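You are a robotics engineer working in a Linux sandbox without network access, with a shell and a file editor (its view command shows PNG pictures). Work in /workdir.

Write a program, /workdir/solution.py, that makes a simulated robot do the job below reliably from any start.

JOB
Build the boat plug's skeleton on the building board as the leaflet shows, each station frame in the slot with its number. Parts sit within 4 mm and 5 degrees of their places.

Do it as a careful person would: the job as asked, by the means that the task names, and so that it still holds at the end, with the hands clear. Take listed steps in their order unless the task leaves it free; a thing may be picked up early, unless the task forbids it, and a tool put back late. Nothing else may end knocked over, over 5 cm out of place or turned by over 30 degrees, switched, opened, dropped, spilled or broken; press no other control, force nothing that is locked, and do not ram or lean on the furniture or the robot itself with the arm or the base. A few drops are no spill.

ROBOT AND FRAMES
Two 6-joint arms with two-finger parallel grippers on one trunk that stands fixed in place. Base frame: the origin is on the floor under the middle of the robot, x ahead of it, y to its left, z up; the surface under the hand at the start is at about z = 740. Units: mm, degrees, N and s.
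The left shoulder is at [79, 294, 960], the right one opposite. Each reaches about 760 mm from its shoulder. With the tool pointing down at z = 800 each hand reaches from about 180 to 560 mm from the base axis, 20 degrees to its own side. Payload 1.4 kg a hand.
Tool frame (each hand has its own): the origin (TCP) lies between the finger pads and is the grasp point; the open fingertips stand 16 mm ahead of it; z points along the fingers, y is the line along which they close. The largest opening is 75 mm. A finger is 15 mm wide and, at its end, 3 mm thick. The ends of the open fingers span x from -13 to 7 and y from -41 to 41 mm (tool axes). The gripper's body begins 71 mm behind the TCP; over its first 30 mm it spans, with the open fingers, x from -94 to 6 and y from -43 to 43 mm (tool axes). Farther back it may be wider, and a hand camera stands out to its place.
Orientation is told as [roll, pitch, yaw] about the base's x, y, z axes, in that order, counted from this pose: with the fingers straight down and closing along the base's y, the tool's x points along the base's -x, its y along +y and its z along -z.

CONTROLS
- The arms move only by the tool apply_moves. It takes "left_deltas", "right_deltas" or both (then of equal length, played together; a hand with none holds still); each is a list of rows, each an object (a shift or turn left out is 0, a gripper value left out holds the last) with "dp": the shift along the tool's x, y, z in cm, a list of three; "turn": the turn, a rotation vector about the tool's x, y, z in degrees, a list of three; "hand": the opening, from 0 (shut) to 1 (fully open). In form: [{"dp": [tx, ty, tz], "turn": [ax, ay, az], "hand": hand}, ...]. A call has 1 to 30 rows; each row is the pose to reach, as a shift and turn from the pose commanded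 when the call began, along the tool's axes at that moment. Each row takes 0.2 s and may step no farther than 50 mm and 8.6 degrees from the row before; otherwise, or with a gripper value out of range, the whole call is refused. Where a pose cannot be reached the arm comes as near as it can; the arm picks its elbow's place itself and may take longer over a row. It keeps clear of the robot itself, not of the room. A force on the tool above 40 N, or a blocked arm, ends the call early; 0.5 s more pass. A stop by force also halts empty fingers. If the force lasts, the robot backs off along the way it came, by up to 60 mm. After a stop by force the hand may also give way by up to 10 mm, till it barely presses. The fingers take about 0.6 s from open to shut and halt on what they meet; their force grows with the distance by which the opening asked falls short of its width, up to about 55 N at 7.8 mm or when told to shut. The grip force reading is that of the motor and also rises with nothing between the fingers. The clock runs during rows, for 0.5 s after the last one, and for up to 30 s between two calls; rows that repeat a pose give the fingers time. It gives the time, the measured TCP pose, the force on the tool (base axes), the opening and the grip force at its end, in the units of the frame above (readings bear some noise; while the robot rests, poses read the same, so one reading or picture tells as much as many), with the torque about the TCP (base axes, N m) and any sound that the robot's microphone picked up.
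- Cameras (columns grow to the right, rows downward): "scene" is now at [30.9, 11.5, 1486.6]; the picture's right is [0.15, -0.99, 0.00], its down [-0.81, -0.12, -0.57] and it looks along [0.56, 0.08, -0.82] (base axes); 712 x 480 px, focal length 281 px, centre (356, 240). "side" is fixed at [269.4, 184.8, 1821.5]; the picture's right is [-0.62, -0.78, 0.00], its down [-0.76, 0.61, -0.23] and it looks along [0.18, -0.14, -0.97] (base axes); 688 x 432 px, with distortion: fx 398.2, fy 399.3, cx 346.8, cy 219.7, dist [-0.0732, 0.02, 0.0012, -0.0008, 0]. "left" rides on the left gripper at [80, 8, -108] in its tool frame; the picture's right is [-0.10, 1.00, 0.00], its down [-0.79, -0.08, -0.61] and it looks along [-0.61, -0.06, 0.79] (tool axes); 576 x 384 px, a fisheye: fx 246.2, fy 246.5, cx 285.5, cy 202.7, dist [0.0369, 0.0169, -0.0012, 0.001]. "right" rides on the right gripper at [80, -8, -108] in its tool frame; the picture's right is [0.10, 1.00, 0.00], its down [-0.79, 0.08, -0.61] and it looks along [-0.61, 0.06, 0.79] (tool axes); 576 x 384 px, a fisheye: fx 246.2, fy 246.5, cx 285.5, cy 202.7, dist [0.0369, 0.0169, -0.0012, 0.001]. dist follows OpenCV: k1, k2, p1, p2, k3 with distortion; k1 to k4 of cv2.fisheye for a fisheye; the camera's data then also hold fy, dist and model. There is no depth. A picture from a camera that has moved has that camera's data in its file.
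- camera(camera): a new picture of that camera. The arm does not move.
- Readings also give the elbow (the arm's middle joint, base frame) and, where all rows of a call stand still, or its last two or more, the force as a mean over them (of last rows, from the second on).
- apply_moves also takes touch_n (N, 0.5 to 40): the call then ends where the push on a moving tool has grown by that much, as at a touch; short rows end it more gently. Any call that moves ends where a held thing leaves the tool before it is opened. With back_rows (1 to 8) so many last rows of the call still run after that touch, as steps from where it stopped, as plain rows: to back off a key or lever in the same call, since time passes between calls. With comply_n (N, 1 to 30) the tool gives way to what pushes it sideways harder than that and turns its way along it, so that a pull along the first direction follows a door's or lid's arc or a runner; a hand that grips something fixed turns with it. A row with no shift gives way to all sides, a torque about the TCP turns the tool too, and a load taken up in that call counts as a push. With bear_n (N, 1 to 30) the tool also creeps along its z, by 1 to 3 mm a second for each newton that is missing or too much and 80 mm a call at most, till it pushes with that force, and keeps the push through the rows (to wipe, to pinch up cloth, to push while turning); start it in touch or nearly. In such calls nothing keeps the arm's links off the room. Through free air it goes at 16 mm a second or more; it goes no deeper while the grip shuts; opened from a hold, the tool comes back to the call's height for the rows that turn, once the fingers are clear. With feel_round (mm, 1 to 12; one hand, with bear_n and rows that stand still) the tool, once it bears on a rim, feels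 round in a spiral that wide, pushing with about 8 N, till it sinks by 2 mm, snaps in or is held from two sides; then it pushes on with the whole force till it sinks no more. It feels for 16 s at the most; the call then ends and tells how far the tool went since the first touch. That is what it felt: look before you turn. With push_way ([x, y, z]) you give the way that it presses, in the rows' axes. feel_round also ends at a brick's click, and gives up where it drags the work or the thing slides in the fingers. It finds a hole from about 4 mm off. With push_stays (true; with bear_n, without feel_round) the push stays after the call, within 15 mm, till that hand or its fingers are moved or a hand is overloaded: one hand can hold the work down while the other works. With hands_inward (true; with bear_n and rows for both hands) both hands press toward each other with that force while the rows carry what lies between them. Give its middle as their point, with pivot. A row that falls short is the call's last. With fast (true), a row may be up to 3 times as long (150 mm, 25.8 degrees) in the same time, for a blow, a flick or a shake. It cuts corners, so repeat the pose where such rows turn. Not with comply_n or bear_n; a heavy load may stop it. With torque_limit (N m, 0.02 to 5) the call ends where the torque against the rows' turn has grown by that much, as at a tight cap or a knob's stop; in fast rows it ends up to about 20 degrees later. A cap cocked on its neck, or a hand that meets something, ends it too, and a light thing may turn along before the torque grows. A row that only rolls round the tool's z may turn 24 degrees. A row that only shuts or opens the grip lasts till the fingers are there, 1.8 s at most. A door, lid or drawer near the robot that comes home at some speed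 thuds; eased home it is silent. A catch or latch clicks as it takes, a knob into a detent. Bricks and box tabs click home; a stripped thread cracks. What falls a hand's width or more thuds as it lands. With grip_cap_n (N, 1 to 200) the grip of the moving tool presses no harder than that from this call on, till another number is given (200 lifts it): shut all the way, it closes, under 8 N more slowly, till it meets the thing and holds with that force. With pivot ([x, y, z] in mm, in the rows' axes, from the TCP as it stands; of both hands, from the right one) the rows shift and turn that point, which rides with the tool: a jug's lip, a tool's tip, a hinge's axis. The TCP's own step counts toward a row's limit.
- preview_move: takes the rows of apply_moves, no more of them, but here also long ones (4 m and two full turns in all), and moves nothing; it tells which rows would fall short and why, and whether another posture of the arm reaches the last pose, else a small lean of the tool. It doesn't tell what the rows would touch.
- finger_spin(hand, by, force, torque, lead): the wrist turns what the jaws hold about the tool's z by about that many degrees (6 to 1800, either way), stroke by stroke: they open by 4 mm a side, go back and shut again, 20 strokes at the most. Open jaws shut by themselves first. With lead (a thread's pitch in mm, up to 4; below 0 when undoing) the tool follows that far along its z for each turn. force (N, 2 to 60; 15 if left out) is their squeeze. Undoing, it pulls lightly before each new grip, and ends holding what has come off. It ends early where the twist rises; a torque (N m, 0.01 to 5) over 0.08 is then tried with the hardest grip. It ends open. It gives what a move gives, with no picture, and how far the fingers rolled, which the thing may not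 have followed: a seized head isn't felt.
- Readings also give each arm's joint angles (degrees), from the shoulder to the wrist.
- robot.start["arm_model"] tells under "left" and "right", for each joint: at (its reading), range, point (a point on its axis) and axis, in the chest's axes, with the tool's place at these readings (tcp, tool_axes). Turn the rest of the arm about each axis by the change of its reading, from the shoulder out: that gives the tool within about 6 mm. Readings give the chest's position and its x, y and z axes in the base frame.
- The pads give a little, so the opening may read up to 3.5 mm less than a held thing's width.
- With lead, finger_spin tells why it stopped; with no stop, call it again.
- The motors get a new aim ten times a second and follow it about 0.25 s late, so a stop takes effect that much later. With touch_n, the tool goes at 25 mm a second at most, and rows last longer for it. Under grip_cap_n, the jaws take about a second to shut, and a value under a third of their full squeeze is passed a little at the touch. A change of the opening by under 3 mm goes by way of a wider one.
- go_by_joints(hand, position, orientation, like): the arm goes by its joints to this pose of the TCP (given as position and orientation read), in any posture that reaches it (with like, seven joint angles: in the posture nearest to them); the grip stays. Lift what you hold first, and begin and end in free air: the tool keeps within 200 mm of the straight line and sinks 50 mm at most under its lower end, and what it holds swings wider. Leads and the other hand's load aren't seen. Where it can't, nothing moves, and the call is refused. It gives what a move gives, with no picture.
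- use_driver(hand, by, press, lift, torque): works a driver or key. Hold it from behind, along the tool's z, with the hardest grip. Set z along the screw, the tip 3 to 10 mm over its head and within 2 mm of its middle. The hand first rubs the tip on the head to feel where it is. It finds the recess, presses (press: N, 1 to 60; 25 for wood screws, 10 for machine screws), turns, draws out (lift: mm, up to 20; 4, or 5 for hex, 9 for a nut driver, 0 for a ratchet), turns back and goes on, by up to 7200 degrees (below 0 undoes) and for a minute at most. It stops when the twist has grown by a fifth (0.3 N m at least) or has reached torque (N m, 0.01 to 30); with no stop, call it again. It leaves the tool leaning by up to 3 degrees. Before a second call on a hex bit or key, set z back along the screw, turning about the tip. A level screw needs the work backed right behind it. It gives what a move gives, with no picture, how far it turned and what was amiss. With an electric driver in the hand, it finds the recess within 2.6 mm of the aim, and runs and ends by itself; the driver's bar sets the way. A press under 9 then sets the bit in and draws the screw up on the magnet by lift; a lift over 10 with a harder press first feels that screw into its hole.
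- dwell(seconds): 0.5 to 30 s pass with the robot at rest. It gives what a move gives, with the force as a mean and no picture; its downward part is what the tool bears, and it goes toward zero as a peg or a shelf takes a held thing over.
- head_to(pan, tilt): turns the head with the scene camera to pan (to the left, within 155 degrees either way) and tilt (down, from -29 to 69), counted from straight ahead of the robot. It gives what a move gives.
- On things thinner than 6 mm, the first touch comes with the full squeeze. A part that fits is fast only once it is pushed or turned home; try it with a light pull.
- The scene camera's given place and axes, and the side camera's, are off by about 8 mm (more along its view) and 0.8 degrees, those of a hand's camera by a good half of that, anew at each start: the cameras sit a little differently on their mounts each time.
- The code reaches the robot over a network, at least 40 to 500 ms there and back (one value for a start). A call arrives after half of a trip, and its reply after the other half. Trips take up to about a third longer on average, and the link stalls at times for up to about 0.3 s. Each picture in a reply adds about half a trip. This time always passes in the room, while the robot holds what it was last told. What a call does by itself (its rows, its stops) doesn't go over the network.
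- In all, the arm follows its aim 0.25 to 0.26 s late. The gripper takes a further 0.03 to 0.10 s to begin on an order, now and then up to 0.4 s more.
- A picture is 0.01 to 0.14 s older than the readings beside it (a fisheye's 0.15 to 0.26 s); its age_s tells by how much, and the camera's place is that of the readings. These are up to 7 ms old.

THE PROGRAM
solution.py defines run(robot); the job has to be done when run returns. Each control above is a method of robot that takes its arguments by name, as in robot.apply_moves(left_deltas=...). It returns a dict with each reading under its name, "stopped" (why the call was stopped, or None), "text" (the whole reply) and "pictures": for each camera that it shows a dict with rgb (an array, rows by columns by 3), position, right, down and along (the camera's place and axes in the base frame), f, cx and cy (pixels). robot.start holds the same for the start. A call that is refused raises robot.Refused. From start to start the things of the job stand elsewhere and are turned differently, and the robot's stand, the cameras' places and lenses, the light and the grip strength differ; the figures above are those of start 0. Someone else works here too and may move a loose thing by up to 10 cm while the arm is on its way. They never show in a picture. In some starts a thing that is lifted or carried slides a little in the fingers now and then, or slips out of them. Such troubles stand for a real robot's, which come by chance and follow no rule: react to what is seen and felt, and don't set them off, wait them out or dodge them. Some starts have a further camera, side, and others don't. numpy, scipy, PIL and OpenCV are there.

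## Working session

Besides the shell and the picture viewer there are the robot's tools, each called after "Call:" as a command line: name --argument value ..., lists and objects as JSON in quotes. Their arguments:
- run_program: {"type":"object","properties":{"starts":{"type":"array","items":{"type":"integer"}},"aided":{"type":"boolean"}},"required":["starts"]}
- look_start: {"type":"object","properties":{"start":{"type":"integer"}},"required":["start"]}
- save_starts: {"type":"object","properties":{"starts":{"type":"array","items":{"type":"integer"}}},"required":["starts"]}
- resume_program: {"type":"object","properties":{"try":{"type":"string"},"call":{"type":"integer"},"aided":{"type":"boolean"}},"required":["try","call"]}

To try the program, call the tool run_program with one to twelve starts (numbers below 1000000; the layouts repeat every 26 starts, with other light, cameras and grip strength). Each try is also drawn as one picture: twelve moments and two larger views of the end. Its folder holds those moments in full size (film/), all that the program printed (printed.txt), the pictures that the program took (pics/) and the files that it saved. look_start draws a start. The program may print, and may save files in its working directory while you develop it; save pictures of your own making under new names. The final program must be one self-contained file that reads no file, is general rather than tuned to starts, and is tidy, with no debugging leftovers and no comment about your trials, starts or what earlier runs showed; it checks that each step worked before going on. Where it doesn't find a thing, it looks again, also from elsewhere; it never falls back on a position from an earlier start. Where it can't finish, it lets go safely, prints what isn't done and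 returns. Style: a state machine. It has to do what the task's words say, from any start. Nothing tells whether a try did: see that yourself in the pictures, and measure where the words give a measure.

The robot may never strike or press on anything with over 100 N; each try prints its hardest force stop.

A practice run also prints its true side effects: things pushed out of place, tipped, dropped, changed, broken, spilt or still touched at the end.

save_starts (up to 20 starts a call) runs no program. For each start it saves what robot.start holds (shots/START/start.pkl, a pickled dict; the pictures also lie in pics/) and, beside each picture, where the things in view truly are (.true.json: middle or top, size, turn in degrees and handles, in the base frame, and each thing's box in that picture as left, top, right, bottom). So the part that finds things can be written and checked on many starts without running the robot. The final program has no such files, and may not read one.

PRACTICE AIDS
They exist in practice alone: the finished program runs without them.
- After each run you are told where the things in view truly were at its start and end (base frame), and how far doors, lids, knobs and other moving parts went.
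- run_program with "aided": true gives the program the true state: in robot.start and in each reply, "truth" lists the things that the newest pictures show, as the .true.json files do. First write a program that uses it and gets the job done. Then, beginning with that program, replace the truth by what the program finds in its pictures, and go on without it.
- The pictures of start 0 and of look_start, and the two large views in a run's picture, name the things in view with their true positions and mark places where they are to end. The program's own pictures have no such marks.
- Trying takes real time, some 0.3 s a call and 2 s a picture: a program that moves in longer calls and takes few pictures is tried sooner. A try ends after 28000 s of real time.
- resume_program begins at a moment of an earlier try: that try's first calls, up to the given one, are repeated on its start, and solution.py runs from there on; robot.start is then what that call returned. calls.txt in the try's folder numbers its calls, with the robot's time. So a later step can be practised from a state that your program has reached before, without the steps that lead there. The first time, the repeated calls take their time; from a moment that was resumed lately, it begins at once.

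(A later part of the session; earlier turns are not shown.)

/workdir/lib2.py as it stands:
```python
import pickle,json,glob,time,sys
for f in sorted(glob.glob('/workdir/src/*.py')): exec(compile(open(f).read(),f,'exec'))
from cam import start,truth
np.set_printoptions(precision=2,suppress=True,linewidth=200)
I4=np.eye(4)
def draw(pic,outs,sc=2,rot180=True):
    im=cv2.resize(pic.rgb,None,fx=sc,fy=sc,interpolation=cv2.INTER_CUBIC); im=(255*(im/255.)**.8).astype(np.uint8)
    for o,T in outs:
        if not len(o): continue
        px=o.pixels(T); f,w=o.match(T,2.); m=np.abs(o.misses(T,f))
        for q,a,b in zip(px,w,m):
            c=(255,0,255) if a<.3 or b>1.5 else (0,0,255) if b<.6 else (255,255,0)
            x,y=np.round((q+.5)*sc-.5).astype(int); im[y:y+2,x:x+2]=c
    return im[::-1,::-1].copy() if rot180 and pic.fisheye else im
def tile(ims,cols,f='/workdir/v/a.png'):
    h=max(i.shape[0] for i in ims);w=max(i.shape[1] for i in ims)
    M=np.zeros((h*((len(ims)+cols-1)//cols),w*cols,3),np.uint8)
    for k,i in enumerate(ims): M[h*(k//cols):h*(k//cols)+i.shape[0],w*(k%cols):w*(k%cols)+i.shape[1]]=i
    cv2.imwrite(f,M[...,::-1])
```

View /workdir/v/a.png

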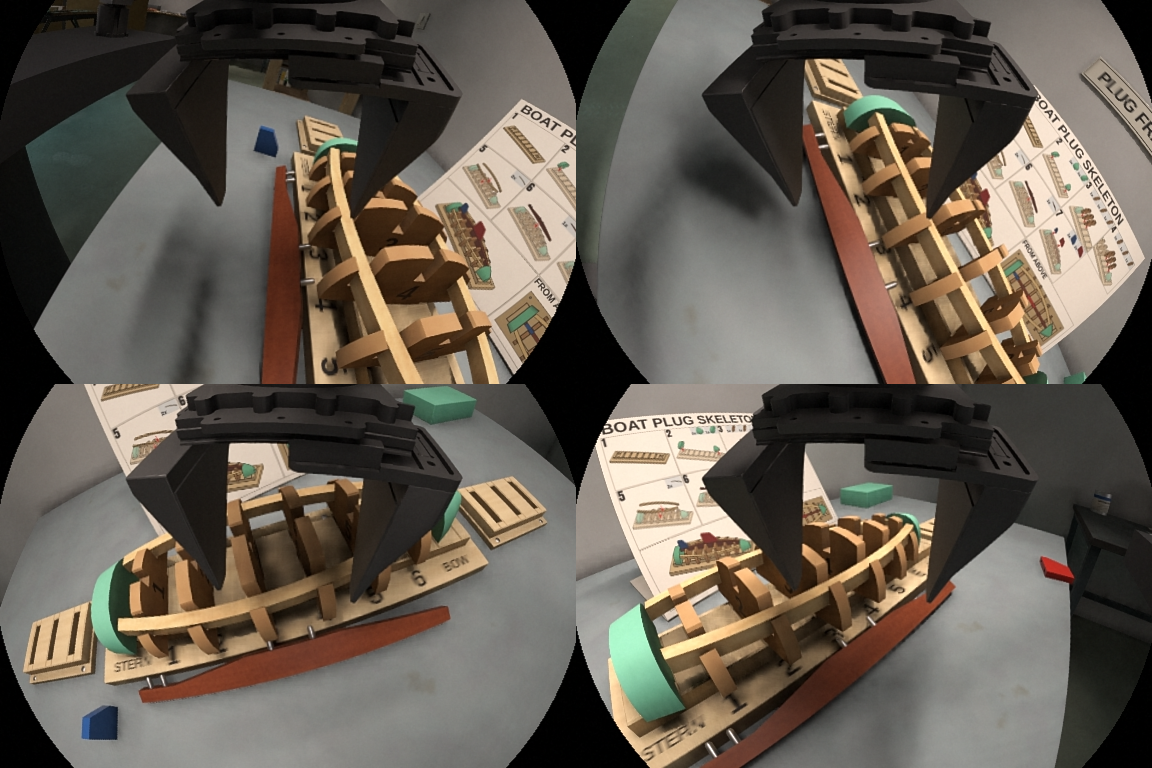

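```bash
cd /workdir; ls; awk 'length>120 {print FILENAME": "FNR}' src/*.py; wc -l src/*.py; diff -r src_v031 src | head -400
```

```text
Pbatten.pkl
Pboard.pkl
Pbow.pkl
Pfin.pkl
Pfing.pkl
Pfing2.pkl
Pfing3.pkl
Pframes.pkl
Pframes2.pkl
Prudder.pkl
Pstern.pkl
Pstringer.pkl
base.py
build.py
calib13.pkl
cam.py
col.npy
col.py
col2.py
dev.py
e1.py
e30.py
e31.py
e32.py
e33.py
e34.py
e35.py
e36.py
e37.py
e38.py
e39.py
ed.py
explore.py
fin.py
h1.py
h10.py
h11.py
h12.py
h13.py
h14.py
h15.py
h16.py
h17.py
h18.py
h19.py
h2.py
h20.py
h21.py
h22.py
h23.py
h24.py
h25.py
h26.py
h27.py
h28.py
h29.py
h3.py
h30.py
h31.py
h32.py
h33.py
h34.py
h35.py
h36.py
h36.txt
h36_0.txt
h36_1.txt
h37.py
h38.py
h39.py
h4.py
h40.py
h41.py
h5.py
h6.py
h7.py
h8.py
h9.py
kin.py
lib.py
lib2.py
mdl.py
mont.py
moves.py
old
pics
poses.pkl
pv.py
q3.py
rp.py
runs
shots
show.sh
sol_v031.py
solution.py
src
src_v017
src_v018
src_v019
src_v020
src_v024
src_v027
src_v030
src_v031
start0
summ.py
sv.py
tab.py
v
views.pkl
views.py
x11.py
x12.py
x13.py
x3.py
x4.py
xd.py
xd1.py
xe.py
    87 src/a_geom.py
    99 src/b_mesh.py
    92 src/c_parts.py
   288 src/d_see.py
   186 src/e_arm.py
   204 src/f_find.py
   398 src/g_plan.py
   308 src/h_move.py
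   371 src/i_bench.py
   465 src/j_build.py
  2498 total
diff -r src_v031/b_mesh.py src/b_mesh.py
76c76
<         """Points strewn evenly over the surface, with their normals."""
---
>         """Points strewn evenly over the surface, with their normals; none where two solids meet."""
81c81,85
<         return a[n] * u + b[n] * (v - u) + c[n] * (1 - v), self.normals[self.triangles[n, 3]]
---
>         points, normals = a[n] * u + b[n] * (v - u) + c[n] * (1 - v), self.normals[self.triangles[n, 3]]
>         gaps = points[:, None] - points
>         joined = (normals @ normals.T < -0.99) & (np.abs((gaps * normals).sum(-1)) < 0.3)
>         outer = ~(joined & (np.linalg.norm(gaps, axis=-1) < 7)).any(1)
>         return points[outer], normals[outer]
diff -r src_v031/f_find.py src/f_find.py
147c147,149
<         return (self.at(points) * np.maximum(-(unit(points) * normals).sum(-1), 0)).mean(1)
---
>         nearness = 1 / np.maximum(np.sum(points ** 2, -1), 100 ** 2)
>         areas = np.maximum(-(unit(points) * normals).sum(-1), 0) * nearness / np.median(nearness)
>         return (self.at(points) * areas).mean(1)
diff -r src_v031/g_plan.py src/g_plan.py
112c112
<     spare = [((x - STRINGER_BEND * y * y, y, 7), Z_AXIS, 14, abs(y) / 20) for y in stops[::6] for x in faces]
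---
>     spare = [((x - STRINGER_BEND * y * y, y, 7), Z_AXIS, 14, abs(y) / 20) for y in range(-150, 151, 25) for x in faces]
116c116
<     heights = {y: np.interp(y, *BATTEN_TOP.T) for y in (-110, -80, -55, -5, 34, 60, 85, 110)}
---
>     heights = {y: np.interp(y, *BATTEN_TOP.T) for y in (-155, -135, -110, -80, -55, -5, 34, 60, 85, 110)}
125c125
<                [((0, y, 9), X_AXIS, 27.6, 0) for y in (-6, 6)] + [((x, 0, 9), Y_AXIS, 34, 0) for x in (-5, 5)]
---
>                [((0, y, 9), X_AXIS, 27.6, 0) for y in (-6, 6, 11)] + [((x, 0, 9), Y_AXIS, 34, 0) for x in (-5, 5)]
216,227d215
< def with_room(cost, calibration, tools, openings, obstacles):
<     """The costs of some tool poses, with those of tight room round the gripper added."""
<     for opening in np.unique(openings[np.isfinite(cost)]):
<         cloud = gripper_cloud(opening)
<         chosen = np.flatnonzero(np.isfinite(cost) & (openings == opening))
<         for some in np.array_split(chosen, 1 + len(chosen) // 200):
<             as_read = forward(calibration.side, calibration.joints(tools[some])[0])
<             cost[some] += GAP_COSTS[obstacles.room(carry(tools[some], cloud))]
<             cost[some] += GAP_COSTS[body_room(carry(as_read, cloud))] / 2
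<     return cost
< 
< 
256a245,258
>     def costs(self, hand, T, tools, openings):
>         """What it costs a hand to be at some tool poses on the part at T: for reach, and for tight room."""
>         calibration = self.calibrations[hand]
>         cost = reach_costs(calibration, self.part, T, tools)
>         for opening in np.unique(openings[np.isfinite(cost)]):
>             cloud = gripper_cloud(opening)
>             chosen = np.flatnonzero(np.isfinite(cost) & (openings == opening))
>             for some in np.array_split(chosen, 1 + len(chosen) // 200):
>                 ends = np.array([tools[some], hovering(self.part, T, tools[some])])
>                 as_read = forward(calibration.side, calibration.joints(ends)[0])
>                 cost[some] += GAP_COSTS[self.obstacles.room(carry(tools[some], cloud))]
>                 cost[some] += GAP_COSTS[body_room(carry(as_read, cloud)).min(0)] / 2
>         return cost
> 
258,260c260
<         calibration, tools = self.calibrations[hand], T @ grips.hold
<         return with_room(reach_costs(calibration, self.part, T, tools), calibration, tools,
<                          np.minimum(grips.width + 12, grips.opening), self.obstacles)
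---
>         return self.costs(hand, T, T @ grips.hold, np.minimum(grips.width + 12, grips.opening))
263,265c263
<         calibration, tools = self.calibrations[hand], T @ grips.entry
<         cost = grips.cost + self.part.distrust(grips) + reach_costs(calibration, self.part, T, tools)
<         return with_room(cost, calibration, tools, grips.opening, self.obstacles)
---
>         return grips.cost + self.part.distrust(grips) + self.costs(hand, T, T @ grips.entry, grips.opening)
345c343
<         shape, calibration = self.part.shape, self.calibrations[hand]
---
>         shape = self.part.shape
352,353c350
<                 cost += reach_costs(calibration, self.part, spots[0], spots @ grip.hold)
<                 cost = with_room(cost, calibration, spots @ grip.hold, np.full(len(cost), grip.opening), self.obstacles)
---
>                 cost += self.costs(hand, spots[0], spots @ grip.hold, np.full(len(cost), grip.opening))
diff -r src_v031/h_move.py src/h_move.py
183,186c183,187
<         """Lifts a load; or opens a little and draws back along the fingers."""
<         if self.check_hold():
<             self.shift(50 * UP)
<         elif np.abs(self.aim - park_posture(self.side)).max() > 10:
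---
>         """Lifts a load; or opens a little and draws back along the fingers. Near the deck it rises away from it."""
>         way = 50 * UP
>         if not self.check_hold():
>             if np.abs(self.aim - park_posture(self.side)).max() <= 10:
>                 return
188c189,191
<             self.shift(-60 * self.tool[:3, 2])
---
>             way = -60 * self.tool[:3, 2]
>         there = shifted(forward(self.side, self.posture), way)
>         self.shift(way if body_room(carry(there, gripper_cloud(FULL_OPENING))) else np.array([20, 0, 50]))
diff -r src_v031/i_bench.py src/i_bench.py
76c76
<             low, high = np.maximum(low, around - 60), np.minimum(high, around + 60)
---
>             low, high = np.maximum(low, around - (60, 60, np.inf)), np.minimum(high, around + 60)
301c301
<         return max(fits, key=lambda f: f.score * min(1, f.count / 80))
---
>         return max(fits, key=lambda f: (f.score - 0.4) * math.sqrt(f.count))
diff -r src_v031/j_build.py src/j_build.py
235c235,238
<         """Plans the next move of the first step that is not done, once it is known how things lie."""
---
>         """Plans the next move of the first step that is not done, once it is known how things lie.
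> 
>         Of two like parts a fallen one goes first, for it may lie on the other.
>         """
247a251
>         parts = [part for part in parts if part.fallen] or parts
388c392
<         """Lets go and draws back."""
---
>         """Lets go and draws back. A blade that has given trouble needs a close look: on its back it looks upright."""
396a401,402
>         if part.shape in (FIN, RUDDER) and part.failed_entries and not final:
>             self.leads.append(part)
```

```bash
cd /workdir; cat h5.py; cat build.py; ls runs | tail -20
```

```text
exec(open('rp.py').read())
def _desc(T):
    e = Rotation.from_matrix(T[:3, :3] @ DOWN).as_euler('xyz', degrees=True); return f'{T[:3, 3].round().astype(int)}{e.round().astype(int)}'
for run in sys.argv[1:]:
    d,(log,snaps)=logof(run); out=[]; t0=time.time(); _logs.clear()
    for (c,st),blob in snaps.items():
        if st!='approach': continue
        b=restore(blob,Fake(log[0],d)); old=b.plan
        if not b.step or old.part.pose is None: continue
        p=b.planner(old.part).plan()
        q3=p and b.arms[p.hand].calibration.joints(p.target@p.grip.hold)[0][2]
        out.append(f"{old.part.name.replace('frame ','f')[:3]}:{old.cost:.0f}{'' if old.final else 'R'}>"+('NONE' if p is None else f"{p.cost:.0f}{'' if p.final else 'P' if p.next_grip else 'R'}/{q3:.0f}"))
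    print(run,round(b.bench.board[0,3]),round(time.time()-t0),' '.join(out),flush=True)
"""build.py final | dev [extra.py] [--resume RUN CALL STATE[:AS]]"""
import sys,glob,pickle,base64,zlib,re
a=sys.argv[1:]
s=''.join(open(f).read() for f in sorted(glob.glob('/workdir/src/*.py')))
if a[0]=='dev':
    res=None
    if '--resume' in a:
        i=a.index('--resume'); run,call,state=a[i+1:i+4]; a=a[:i]
        snaps=pickle.load(open(glob.glob(f'/workdir/runs/{run}*/log.pkl')[0],'rb'))[1]
        blob=[v for k,v in snaps.items() if k==(int(call),state.split(':')[0])][0]
        res=(int(call),state.split(':')[-1],base64.b64encode(zlib.compress(blob)).decode())
    s+=open('/workdir/dev.py').read()+f'\nRESUME={res!r}\n'
    for f in a[1:]: s+=open(f).read()
    s+='''
for _n in [n for n in "begin survey calibrate read_racks choose approach grasp carry watch align insert release set_down recover search inspect finish examine review hand_over put_back experiment".split() if hasattr(Builder,n)]: _state(_n)
'''
open('/workdir/solution.py','w').write(s)
compile(s,'solution.py','exec'); print(len(s.splitlines()),'lines')
032_start80
032_start81
032_start82
032_start83
033_start77
034_start84
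034_start85
034_start86
034_start87
034_start88
034_start89
034_start90
034_start91
034_start92
034_start93
034_start94
034_start95
035_start93
036_start93
037_start93
```

```bash
cd /workdir; ls runs/*/log.pkl | sed 's/runs\///; s/\/log.pkl//' | tr '\n' ' '; echo; sed -n 1,200p rp.py
```

```text
004_start1 005_start3 007_start13 008_start0 010_start0 011_start0 012_start0 013_start0 014_start0 015_start0 016_start0 017_start2 017_start4 017_start5 018_start11 018_start12 018_start2 018_start4 018_start6 018_start8 019_start0 019_start1 019_start10 019_start13 019_start14 019_start15 019_start16 019_start17 019_start3 019_start5 019_start7 019_start9 020_start17 020_start18 020_start19 020_start3 022_start17 023_start17 024_start11 024_start12 024_start2 024_start20 024_start21 024_start22 024_start23 024_start24 024_start25 024_start4 024_start6 024_start8 025_start1 025_start2 025_start5 026_start1 026_start10 026_start14 026_start15 026_start16 026_start19 026_start20 026_start21 026_start22 026_start3 026_start7 026_start9 027_start1 027_start20 028_start26 028_start27 028_start28 028_start29 028_start30 028_start31 028_start32 028_start33 028_start34 028_start35 028_start36 028_start37 029_start28 030_start28 030_start32 030_start34 030_start37 030_start38 030_start39 030_start40 030_start41 030_start42 030_start43 030_start44 030_start45 032_start72 032_start73 032_start74 032_start75 032_start76 032_start77 032_start78 032_start79 032_start80 032_start81 032_start82 032_start83 033_start77 034_start84 034_start85 034_start86 034_start87 034_start88 034_start89 034_start90 034_start91 034_start92 034_start93 034_start94 034_start95 035_start93 036_start93 037_start93 
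from lib2 import *
import io
_src=open('/workdir/dev.py').read()
exec(_src[_src.index('def _globals'):_src.index('_out = io')])
_logs={}
def logof(run):
    d=sorted(glob.glob(f'/workdir/runs/{run}'))[-1]
    if d not in _logs: _logs[d]=pickle.load(open(d+'/log.pkl','rb'))
    return d,_logs[d]
class Fake:
    def __init__(s,e,d): s.readings=e['read']; s.e,s.d=e,d
    def picture(s,cam): return Picture(dict(s.e['pic'],rgb=cv2.imread(f"{s.d}/p{s.e['call']:04d}.png")[...,::-1].copy()))
_mp=make_parts; make_parts=functools.lru_cache(None)(_mp)
def load(run,call):
    d,(log,_)=logof(run); e=[e for e in log if e['call']==call][0]
    b=restore(e['snap'],Fake(e,d))
    if not hasattr(b,'watcher'): b.watcher=[a for a in b.arms.values() if a is not b.arm][0]
    return b
def view(run,call):
    b=load(run,call); cam=b.link.e['cam']
    return b,(HeadView(b.bench,b.link) if cam=='scene' else b.view() if cam==b.arm.hand else HandView(b.bench,b.watcher,b.arm))
def calls(run): return [(e['call'],e['cam']) for e in logof(run)[1][0]]
FITS=[]
_fi=Fit.__init__
def _f(self,*a,**k): _fi(self,*a,**k); FITS.append(self)
Fit.__init__=_f
def crop(pic,fit,sc=3,pad=25,outs=None):
    px=fit.outline.pixels(fit.pose); im=draw(pic,outs or [(fit.outline,fit.pose)],sc,False)
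    lo=np.maximum(px.min(0)-pad,0)*sc; hi=(px.max(0)+pad)*sc
    im=im[int(lo[1]):int(hi[1]),int(lo[0]):int(hi[0])]
    return im[::-1,::-1] if pic.fisheye else im
def sd(f): return np.sqrt(np.diag(f.cov))
```

```bash
cd /workdir; cat src/j_build.py
```

```text
# ---------------------------------------------------------------------------
# The job, as a state machine: each state does one thing and gives back the next state
# ---------------------------------------------------------------------------

# Views of the left hand, as (offset from a thing, orientation); the right hand's are mirrored.
BOARD_VIEWS = (((-50, 110, 200), (0, -12, 0)), ((-40, 10, 150), (-12, -22, -45)),
               ((-20, 190, 150), (-22, -5, 35)), ((-90, 130, 140), (12, -30, -10)))
RACK_VIEWS = (((-70, -50, 170), (0, -15, 0)), ((-90, 40, 170), (0, -20, 0)), ((-60, -110, 150), (0, -15, 30)))
TABLE_VIEWS = (((-30, 150, 220), (0, -25, 0)), ((-30, 400, 220), (0, -25, 15)),
               ((-200, 430, 210), (0, 5, 15)), ((-190, 130, 210), (0, 5, -25)))
HEAD_AIMS = ((0, 58), (25, 54), (-25, 54), (0, 47))
LANES = np.array([155, 110])
MOST_SETBACKS, MOST_MOVES, MOST_ATTEMPTS = 20, 90, 4


class Builder:
    """`arm` is at work; `watcher` is the other arm. `leads` lists the parts that need a close look."""

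    def __init__(self, robot):
        self.link, self.bench = Link(robot), Bench()
        self.arms = {hand: Arm(self.link, hand) for hand in SIDES}
        self.arm, self.watcher = self.arms.values()
        self.plan, self.setbacks, self.moves, self.attempts = None, 0, 0, 0
        self.searched, self.reviewed, self.leads = False, True, []

    def run(self, state):
        while state:
            try:
                state = state()
            except Setback as trouble:
                print(f"Setback: {trouble}.")
                self.setbacks += 1
                state = self.recover if self.setbacks <= MOST_SETBACKS + 3 else self.finish

    # Helpers of the states

    @property
    def step(self):
        return next((step for step in self.bench.steps if not step.filled), None)

    def use(self, hand):
        """Makes this arm the working one, with the other out of its way."""
        if self.arm.hand != hand:
            self.watcher.park(self.bench.obstacles())
            self.arm, self.watcher = self.watcher, self.arm
        self.watcher.park(self.bench.obstacles())
        return self.arm

    def view(self):
        return HandView(self.bench, self.arm, self.watcher)

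    def view_from(self, thing, offset, angles, opening=FULL_OPENING):
        arm, side = self.arm, self.arm.side
        T = tool_pose(thing[:3, 3] + np.multiply(offset, (1, side, 1)), np.multiply(angles, (side, 1, side)))
        arm.travel(arm.within_reach(T), self.bench.obstacles(), opening)
        return self.view()

    def side_view(self):
        """The watcher's view of the work, placed by the board; or None."""
        view = None if self.watcher.parked else HandView(self.bench, self.watcher, self.arm)
        return view if view and view.sight_board() else None

    def planner(self, part, *without):
        bench, calibrations = self.bench, {hand: arm.calibration for hand, arm in self.arms.items()}
        step = next(step for step in bench.steps if part in step.choice and not step.filled)
        obstacles = bench.obstacles(part, *without)
        return Planner(calibrations, part, bench.goal(step), step is self.step, obstacles, bench.area)

    def check_hold(self):
        if not self.arm.check_hold():
            raise Setback(f"the {self.plan.part.name} has slipped out of the fingers")

    def check_slide(self):
        slide = between(self.plan.grip.hold, self.arm.hold)
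        if max(np.linalg.norm(slide[:3]), np.linalg.norm(slide[3:])) > 15:
            raise Setback(f"the {self.plan.part.name} has slid in the fingers")

    def look_at_load(self):
        """Measures the load; tells whether it is seen."""
        self.check_hold()
        seen = self.view().sight_load()
        self.check_slide()
        return seen

    def replan(self, to_seat):
        """Plans anew for the load, as it is seen to be held. One that is not seen may hang lower than thought."""
        self.check_hold()
        arm, view, planner = self.arm, self.view(), self.planner(self.arm.load)
        if not view.sight_load() and not to_seat:
            arm.held = inv(view.camera) @ shifted(arm.load_pose, -SAG * UP)
        grip = dataclasses.replace(arm.grip, hold=arm.hold)
        passing = not self.plan.next_grip and self.setbacks <= MOST_SETBACKS
        return (planner.onward({arm.hand: (grip[None], np.zeros(1))}, to_seat, passing)
                or cheapest(planner.layings(arm.hand, grip)))

    def look_at_seat(self, pressed=False):
        """Measures the load and its place; gives both their poses."""
        self.check_hold()
        arm, view, step = self.arm, self.view(), self.step
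        if not view.sight_board(pressed):
            raise Setback("the board is not to be seen")
        seen, side_view = view.sight_load(), self.side_view()
        T = side_view and side_view.sight_neighbours_load(view.camera @ arm.held)
        if T is not None:
            arm.held = inv(view.camera) @ T
        elif not seen:
            raise Setback(f"the {arm.load.name} is not to be seen in the fingers")
        self.check_slide()
        if step.base:
            (side_view or view).sight_seated(step.base.filled, self.bench.goal(step.base))
        return view.camera @ arm.held, self.bench.goal(step)

    # Getting to know the table

    def begin(self):
        """Raises both hands clear of the things on the table."""
        for arm in self.arms.values():
            arm.shift(UP * max(0, TABLE + 220 - arm.tool[2, 3]))
        return self.survey

    def survey(self):
        """Looks over the table with the head's camera, the arms aside."""
        bench = self.bench
        for arm in (self.watcher, self.arm):
            arm.park(bench.obstacles())
        if self.setbacks > MOST_SETBACKS:
            return self.finish
        missing, racks_found = bench.loose(), False
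        for pan, tilt in HEAD_AIMS:
            if np.abs(np.subtract(self.link.readings["head pan, tilt"], (pan, tilt))).max() > 2:
                self.link.call("head_to", pan=pan, tilt=tilt)
            view = HeadView(bench, self.link)
            if view.placed:
                if bench.leaflet is None:
                    view.find_leaflet()
                racks_found, missing = view.find_racks(), view.find(missing)
                if racks_found and bench.area is None:
                    view.find_area()
                if racks_found and not missing:
                    break
        if not racks_found:
            raise Setback("the board or a rack is not to be seen")
        return self.calibrate

    def calibrate(self):
        """Each arm looks at the board from several postures, to learn where its hand truly is."""
        for arm in self.arms.values():
            if arm.calibrated:
                continue
            self.use(arm.hand)
            sightings = 0
            for n, (offset, angles) in enumerate(BOARD_VIEWS):
                view = self.view_from(self.bench.board, offset, angles, 30 if n else FULL_OPENING)
                if n < 2:
                    view.sight_fingers()
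                sightings += view.sight_board()
            if sightings < 3:
                raise Setback(f"the {arm.hand} camera does not make out the board")
            arm.calibrated = True
        return self.read_racks

    def read_racks(self):
        """Learns which frame stands in which slot of the racks."""
        for rack in sorted(self.bench.unread_racks, key=lambda T: T[1, 3]):
            self.use("left" if rack[1, 3] > self.bench.board[1, 3] else "right")
            for offset, angles in RACK_VIEWS:
                view = self.view_from(rack, offset, angles)
                view.sight_board()
                if view.read_rack(rack):
                    break
            else:
                raise Setback("the frames in a rack cannot be told apart")
        return self.choose

    def search(self):
        """Looks with the hands' cameras for the parts that the head's camera does not show standing."""
        bench, views = self.bench, []
        for hand, (offset, angles) in itertools.product((self.arm.hand, self.watcher.hand), TABLE_VIEWS):
            missing = [part for part in bench.loose() if part.pose is None]
            if missing:
                views = views or [HeadView(bench, self.link)]
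                self.use(hand)
                views.append(self.view_from(bench.board, offset, angles))
                views[-1].sight_board()
                views[-1].find(missing)
        for part in (part for part in bench.loose() if part.pose is None):
            for part.pose in bench.likely_poses(part, views)[:1]:
                self.leads.append(part)
        self.searched = True
        return self.choose

    def examine(self):
        """Looks at a part from all sides, to learn how it lies."""
        bench, part, views = self.bench, self.leads.pop(0), []
        shape, middle = part.shape, carry(part.pose, part.shape.middle)
        arm = self.use("left" if middle[1] > 0 else "right")
        for posture in arm.looks_at(middle, bench.obstacles()):
            arm.travel(posture, bench.obstacles(), FULL_OPENING)
            views.append(self.view())
            views[-1].sight_board()
        guesses = bench.seats_near(part) + [part.pose] + bench.likely_poses(part, views, middle) if views else []
        part.pose = T = bench.pinpoint(part, views, guesses)
        part.fallen, part.misses = True, 0
        if T is None:
            return self.choose
        if shape is STRINGER and T[2, 2] < 0:
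            part.pose = half_turned(shape, T, X_AXIS)
        if shape in FRAMES and T[:3, 0] @ bench.board[:3, 0] < 0:
            part.pose = half_turned(shape, T)
        standing = put_down(shape, part.pose)
        if not bench.seat(part) and np.abs(between(standing, part.pose)).max() < 4:
            part.pose, part.fallen = standing, False
        return self.choose

    def review(self):
        """Looks over the skeleton, and reopens the steps whose parts do not seem to be in place."""
        bench = self.bench
        doubtful = [step for step in bench.steps if step.filled and not bench.covered(step)]
        for hand, (offset, angles) in itertools.product((self.arm.hand, self.watcher.hand), TABLE_VIEWS[::3]):
            if doubtful:
                self.use(hand)
                view = self.view_from(bench.board, offset, angles)
                view.sight_board()
                doubtful = [step for step in doubtful if not (view.sight_seated(step.filled, bench.goal(step))
                                                              and bench.in_place(step, step.filled))]
        for step in doubtful:
            self.leads.append(step.filled)
            step.filled.seated, step.filled = False, None
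        self.reviewed = True
        return self.choose

    # Moving a part

    def choose(self):
        """Plans the next move of the first step that is not done, once it is known how things lie.

        Of two like parts a fallen one goes first, for it may lie on the other.
        """
        if self.leads:
            return self.examine
        if not self.searched:
            return self.search
        if not self.reviewed:
            return self.review
        if self.step is None or self.moves > MOST_MOVES:
            return self.finish
        self.moves += 1
        parts = [part for part in self.step.choice if not part.seated and part.pose is not None]
        if not parts:
            raise Setback(f"the {self.step.choice[0].name} is not to be seen")
        parts = [part for part in parts if part.fallen] or parts
        self.plan = cheapest(self.planner(part).plan() for part in parts) or cheapest(
            self.planner(other).plan() for part in parts for other in self.bench.neighbours(part)
            if self.planner(part, other).plan())
        if self.plan is None:
            self.leads += parts
            raise Setback(f"no grip reaches the {parts[0].name}")
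        return self.approach

    def approach(self):
        """Brings the open hand before the part and looks at it from there."""
        plan, part, arm = self.plan, self.plan.part, self.use(self.plan.hand)
        expected = part.pose
        entry = expected @ plan.grip.entry
        posture, _ = arm.calibration.joints(hovering(part, expected, entry))
        arm.travel(posture, self.bench.obstacles(), plan.grip.opening)
        view = self.view()
        view.sight_board()
        fit = view.confirm(part)
        if fit is None:
            part.pose, part.slotted, part.misses = None, False, part.misses + 1
            part.fallen |= part.misses > 1
            raise Setback(f"the {part.name} is not where it was")
        part.pose = view.learn_from(fit)
        if not part.fallen:
            part.pose = levelled(part.pose, expected[2, 3]) if part.slotted else put_down(part.shape, part.pose)
        moved = between(entry, part.pose @ plan.grip.entry)
        if np.linalg.norm(moved[:3]) > 10 or np.linalg.norm(moved[3:]) > (2 if part.slender and not part.fallen else 8):
            self.attempts += 1
            if self.attempts > MOST_ATTEMPTS:
                raise Setback(f"the {part.name} seems to lie elsewhere at each look")
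            return self.choose
        return self.grasp

    def grasp(self):
        """Takes the part, lifts it clear and sees how it sits in the fingers."""
        part, grip, arm = self.plan.part, self.plan.grip, self.arm
        T = part.pose
        arm.glide(hovering(part, T, T @ grip.entry))
        arm.close_on(part, T, grip)
        part.pose, part.slotted, part.fallen, part.misses = None, False, False, 0
        arm.glide(shifted(arm.tool, UP * (part.depth + 14)), stride=7)
        self.check_hold()
        view = self.view()
        if view.sight_cocked_load():
            return self.put_back
        view.sight_load()
        self.check_slide()
        return self.carry

    def carry(self):
        """Takes the load to where the plan has it go."""
        plan, arm = self.plan, self.arm
        over = 0 if plan.next_grip else plan.part.depth + 12
        posture, margin = arm.calibration.joints(shifted(plan.target, UP * over) @ arm.hold)
        if margin < 0:
            raise Setback(f"the {plan.part.name} cannot be carried there as it is held")
        arm.travel(posture, self.bench.obstacles(), lanes=self.bench.board[0, 3] - LANES)
        self.check_hold()
        self.attempts = 0
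        return self.watch if plan.final else self.hand_over if plan.next_grip else self.set_down

    def hand_over(self):
        """The other hand takes the load, and the first lets go."""
        giver, taker, part, grip = self.arm, self.watcher, self.plan.part, self.plan.next_grip
        self.look_at_load()
        T = giver.load_pose
        posture, _ = taker.calibration.joints(backed(T @ grip.entry, MEETING_GAP))
        taker.travel(posture, self.bench.obstacles(), grip.opening)
        for gap in (60, 45):
            T = HandView(self.bench, taker, giver).sight_neighbours_load(T, spread_of(3, 3, 3, 1, 1, 1))
            if T is None:
                raise Setback(f"the {part.name} is not to be seen in the other hand")
            taker.glide(backed(T @ grip.entry, gap))
        taker.close_on(part, T, grip)
        self.arm, self.watcher = taker, giver
        giver.let_go()
        giver.glide(backed(giver.tool, MEETING_GAP))
        giver.park(self.bench.obstacles())
        plan = self.replan(True)
        if plan is None:
            raise Setback(f"the {part.name} cannot be brought anywhere as it is held")
        self.plan = plan
        return self.carry

    def watch(self):
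        """Brings the other hand's camera to where it sees a flat load from the side."""
        bench, part = self.bench, self.plan.part
        if part.flat:
            posture = self.watcher.outlook(self.arm, shifted(self.plan.target, UP * part.depth), bench.things())
            if posture is not None:
                things = bench.things() + self.arm.shapes() + [(part.shape, self.arm.load_pose)]
                self.watcher.travel(posture, Obstacles(things), FULL_OPENING)
        return self.align

    def align(self):
        """Brings the load just over its seat."""
        arm, part = self.arm, self.plan.part
        _, goal = self.look_at_seat()
        for _ in range(3):
            if arm.settle(arm.line(shifted(goal, UP * (part.depth + 3)) @ arm.hold)) < 3:
                break
        self.attempts += 1
        return self.insert

    def insert(self):
        """Bears the load down into its seat; where it sticks or has slid along the keel, eases it to the right spot."""
        arm, part, step = self.arm, self.plan.part, self.step
        oval, lead = np.array([1, 0.3 if part.slender else 1]), 0.0
        arm.press(4, *((28, oval * (1 + self.attempts / 2)) if self.attempts > 1 else (11 + part.depth // 4,)))
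        for nudges in range(5):
            T, goal = self.look_at_seat(pressed=True)
            heights = (carry(inv(goal) @ T, part.foot) - part.foot)[:, 2]
            down = heights.mean() < 2.5 and heights.max() < 4
            if down and step.base:
                T, goal = goal, self.bench.board @ self.bench.place(step)
            if down and abs(T[1, 3] - goal[1, 3]) < 1.7 + 0.3 * nudges:
                return self.release
            if nudges == 4 or (nudges > 1 and heights.mean() > part.depth - 5):
                break
            if down:
                lead += 0.6 * (goal[1, 3] - T[1, 3])
            raised_end = np.sign(carry(goal, part.foot)[heights.argmax(), 1] - goal[1, 3]) * part.slender * (not down)
            turn = rotvec(goal @ inv(T)) * (part.slender, 0, 1)
            target = pose((goal[0, 3], goal[1, 3] + lead - raised_end, T[2, 3] + (0 if down else 3)), turn)
            arm.press(4 + nudges // 2, 22, oval * (1.5 if down else 3), target @ pose(-T[:3, 3]))
        if self.attempts == MOST_ATTEMPTS:
            raise Setback(f"the {part.name} does not go in")
        arm.settle(arm.line(shifted(arm.tool, UP * (part.depth + 14 - heights.min())), 6))
        return self.align

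    def set_down(self):
        """Lowers the load on to the table, to take it anew from there."""
        arm, seen = self.arm, self.look_at_load()
        if seen:
            arm.settle(arm.line(shifted(self.plan.target, UP * 3) @ arm.hold), size=1.4)
        arm.press(2, 6 if seen else CALL_ROWS)
        arm.load.fallen = not seen or tilt_of(self.plan.target) > 1
        return self.release

    def release(self):
        """Lets go and draws back. A blade that has given trouble needs a close look: on its back it looks upright."""
        arm, part, final = self.arm, self.plan.part, self.plan.final
        tool, T, self.attempts = arm.tool, arm.load_pose, 0
        part.pose = self.bench.goal(self.step) if final else T if part.fallen else put_down(part.shape, T)
        part.slotted = final
        arm.let_go()
        arm.glide(hovering(part, part.pose, tool), stride=8)
        if part.fallen:
            raise Setback(f"the {part.name} could not be stood upright")
        if part.shape in (FIN, RUDDER) and part.failed_entries and not final:
            self.leads.append(part)
        return self.inspect if final else self.survey if self.setbacks > MOST_SETBACKS else self.choose

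    def inspect(self):
        """Measures the placed part from beside it."""
        arm, part, tool, view = self.arm, self.plan.part, self.arm.tool, self.side_view()
        aside = tool[:3, 1] * np.sign(tool[:3, 1] @ ((60, 300 * arm.side, 0) - tool[:3, 3]))
        shifts = [70 * aside + 25 * UP, 40 * aside + 40 * tool[:3, 0] + 60 * UP]
        while not (view and view.sight_seated(part, self.bench.goal(self.step)) and self.bench.seat(part)):
            if not shifts:
                part.slotted = False
                self.leads.append(part)
                break
            self.use(arm.hand).travel(arm.within_reach(shifted(tool, shifts.pop(0))), self.bench.obstacles())
            view = self.view()
            view.sight_board()
        self.reviewed = self.step is not None
        if not part.seated:
            raise Setback(f"the {part.name} does not seem to sit right")
        return self.survey

    # Setbacks, and the end

    def recover(self):
        """Gets the hands clear, the working one with its load if it still has one."""
        self.searched, self.reviewed, self.attempts = False, False, 0
        if self.plan:
            part = self.plan.part
            part.failed_entries += [grip.entry for grip in (self.plan.grip, self.plan.next_grip) if grip]
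            if part.fallen and part.pose is not None and part not in self.leads:
                self.leads.append(part)
        for arm in (self.watcher, self.arm) if self.plan and self.plan.next_grip else (self.arm, self.watcher):
            arm.get_clear()
        self.watcher.park(self.bench.obstacles())
        if self.arm.load:
            return self.put_back
        self.plan = None
        return self.survey

    def put_back(self):
        """Finds free table for a load that cannot go to its place as it is held."""
        plan = self.replan(False)
        if plan is None and not self.plan.final:
            raise Setback(f"there is no room to put the {self.plan.part.name} down")
        self.plan = plan or self.plan
        return self.carry

    def finish(self):
        """Takes the arms aside and tells how the job stands. A load that is still held is lowered and let go."""
        with contextlib.suppress(Setback):
            if self.arm.load:
                for _ in range(3):
                    self.arm.press(2, CALL_ROWS)
                self.arm.let_go()
                self.arm.get_clear()
            for arm in (self.watcher, self.arm):
                arm.park(self.bench.obstacles())
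        left = [step.choice[0].name for step in self.bench.steps if not step.filled]
        print(f"Not in place: {', '.join(left)}." if left else "The skeleton is built.")


def run(robot):
    builder = Builder(robot)
    builder.run(builder.begin)
```

```bash
cd /workdir; (timeout 500 python3 h5.py 030_start38 030_start39 030_start40 030_start41 > /tmp/h5a.txt 2>&1 &) ; timeout 500 python3 h5.py 030_start42 030_start43 030_start44 030_start45 > /tmp/h5b.txt 2>&1; sleep 20; cat /tmp/h5a.txt /tmp/h5b.txt
```

```text
030_start38 540 9 bow:2>2/65 bow:70R>70P/123 bow:9>9/99 ste:3>3/70 f1:20>20/58 f2:7>7/67 f2:7>7/67 f3:5>5/68 f4:16>16/52 f5:3>3/72 f6:20R>20R/138 f6:5>5/79 str:20>20/56 str:15>15/73 kee:16>16/56 rud:9>9/58 fin:5>5/50 fin:6>6/60
030_start39 493 5 bow:16R>16R/150 bow:1>1/63 ste:8>8/50 f1:21>21/49 f1:21R>21R/151 f1:7>7/104 f2:4>4/64 f3:5>5/70 f3:7>7/57 f4:8>8/51 f5:2>2/64 f5:4>4/82 f6:20>20/49 str:14>14/63 str:12>12/86 kee:10>10/66 rud:3>3/80 fin:9>9/49 fin:6>6/56
030_start40 536 19 bow:2>2/63 ste:5>5/56 f1:16>16/48 f1:50R>50P/101 f2:10>10/58 f3:3>3/57 f3:5>5/58 f3:7>7/57 f4:23R>23R/125 f4:4>4/69 f5:2>2/55 f6:20R>20R/80 f6:3>3/61 str:19>19/54 str:33R>33R/76 str:11>11/72 kee:18>18/61 kee:16>16/57 kee:20>20/57 kee:66R>66P/124 rud:20R>20R/130 rud:63R>63P/136 rud:6>6/51 rud:9>9/52 fin:3>3/56
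030_start41 545 5 bow:16R>16R/133 bow:26R>26R/137 bow:2>2/66 ste:17R>17R/119 ste:3>3/69 f1:19>19/55 f2:7>7/66 f3:5>5/67 f3:7>7/68 f4:17>17/51 f5:3>3/72 f6:20R>20R/128 f6:5>5/80 str:19>19/52 str:15>15/74 kee:10>10/55 rud:4>4/58 fin:2>2/61
030_start42 491 12 bow:2>2/61 ste:15R>15R/142 ste:0>0/63 f1:20R>20R/142 f1:3>3/75 f2:4>4/65 f2:6>6/65 f3:5>5/68 f4:7>7/52 f4:7>7/57 f5:2>2/62 f6:19>19/45 str:17>17/56 str:16>16/57 str:16>16/56 str:11>11/70 kee:10>10/56 kee:66R>66P/93 rud:5>5/87 fin:6>6/59 fin:6>6/54
030_start43 497 4 bow:1>1/64 bow:4>4/98 ste:0>0/70 f1:22>22/48 f2:4>4/71 f3:5>5/70 f3:7>7/56 f4:5>5/58 f5:2>2/64 f6:14>14/45 f6:44R>44P/112 str:14>14/54
030_start44 540 10 bow:2>2/59 ste:1>1/60 f1:28R>28R/125 f1:28>28/48 f1:24R>24R/138 f1:7>7/90 f2:5>5/64 f3:9>9/68 f4:11>11/51 f5:5>5/61 f6:24R>24R/52 f6:45R>45R/134 f6:7>7/48 str:20>20/57 str:14>14/64 kee:13>13/58 rud:5>5/57 rud:26R>26R/140 rud:3>3/63 fin:8>8/51
030_start45 508 4 bow:1>1/57 ste:4>4/67 ste:2>2/76 ste:2>2/76 f1:22R>22R/138 f1:5>5/96 f2:4>4/73 f2:40R>40R/140 f2:3>3/74 f3:7>7/51 f4:5>5/67 f4:7>7/67 f5:3>3/71 f6:9>9/63 str:14>14/54 str:14>14/93 kee:11>11/58 rud:3>3/71 fin:7>7/58
```

```bash
cd /workdir; python3 build.py final; cp solution.py sol_v038.py; rm -rf src_v038; cp -r src src_v038; python3 -m pyflakes solution.py 2>/dev/null; grep -n -i -E "start ?[0-9]|trial|debug|truth|pickle|open\(" solution.py
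```

```text
2498 lines
568:# The arms: kinematics, and what lies between their readings and the truth
```

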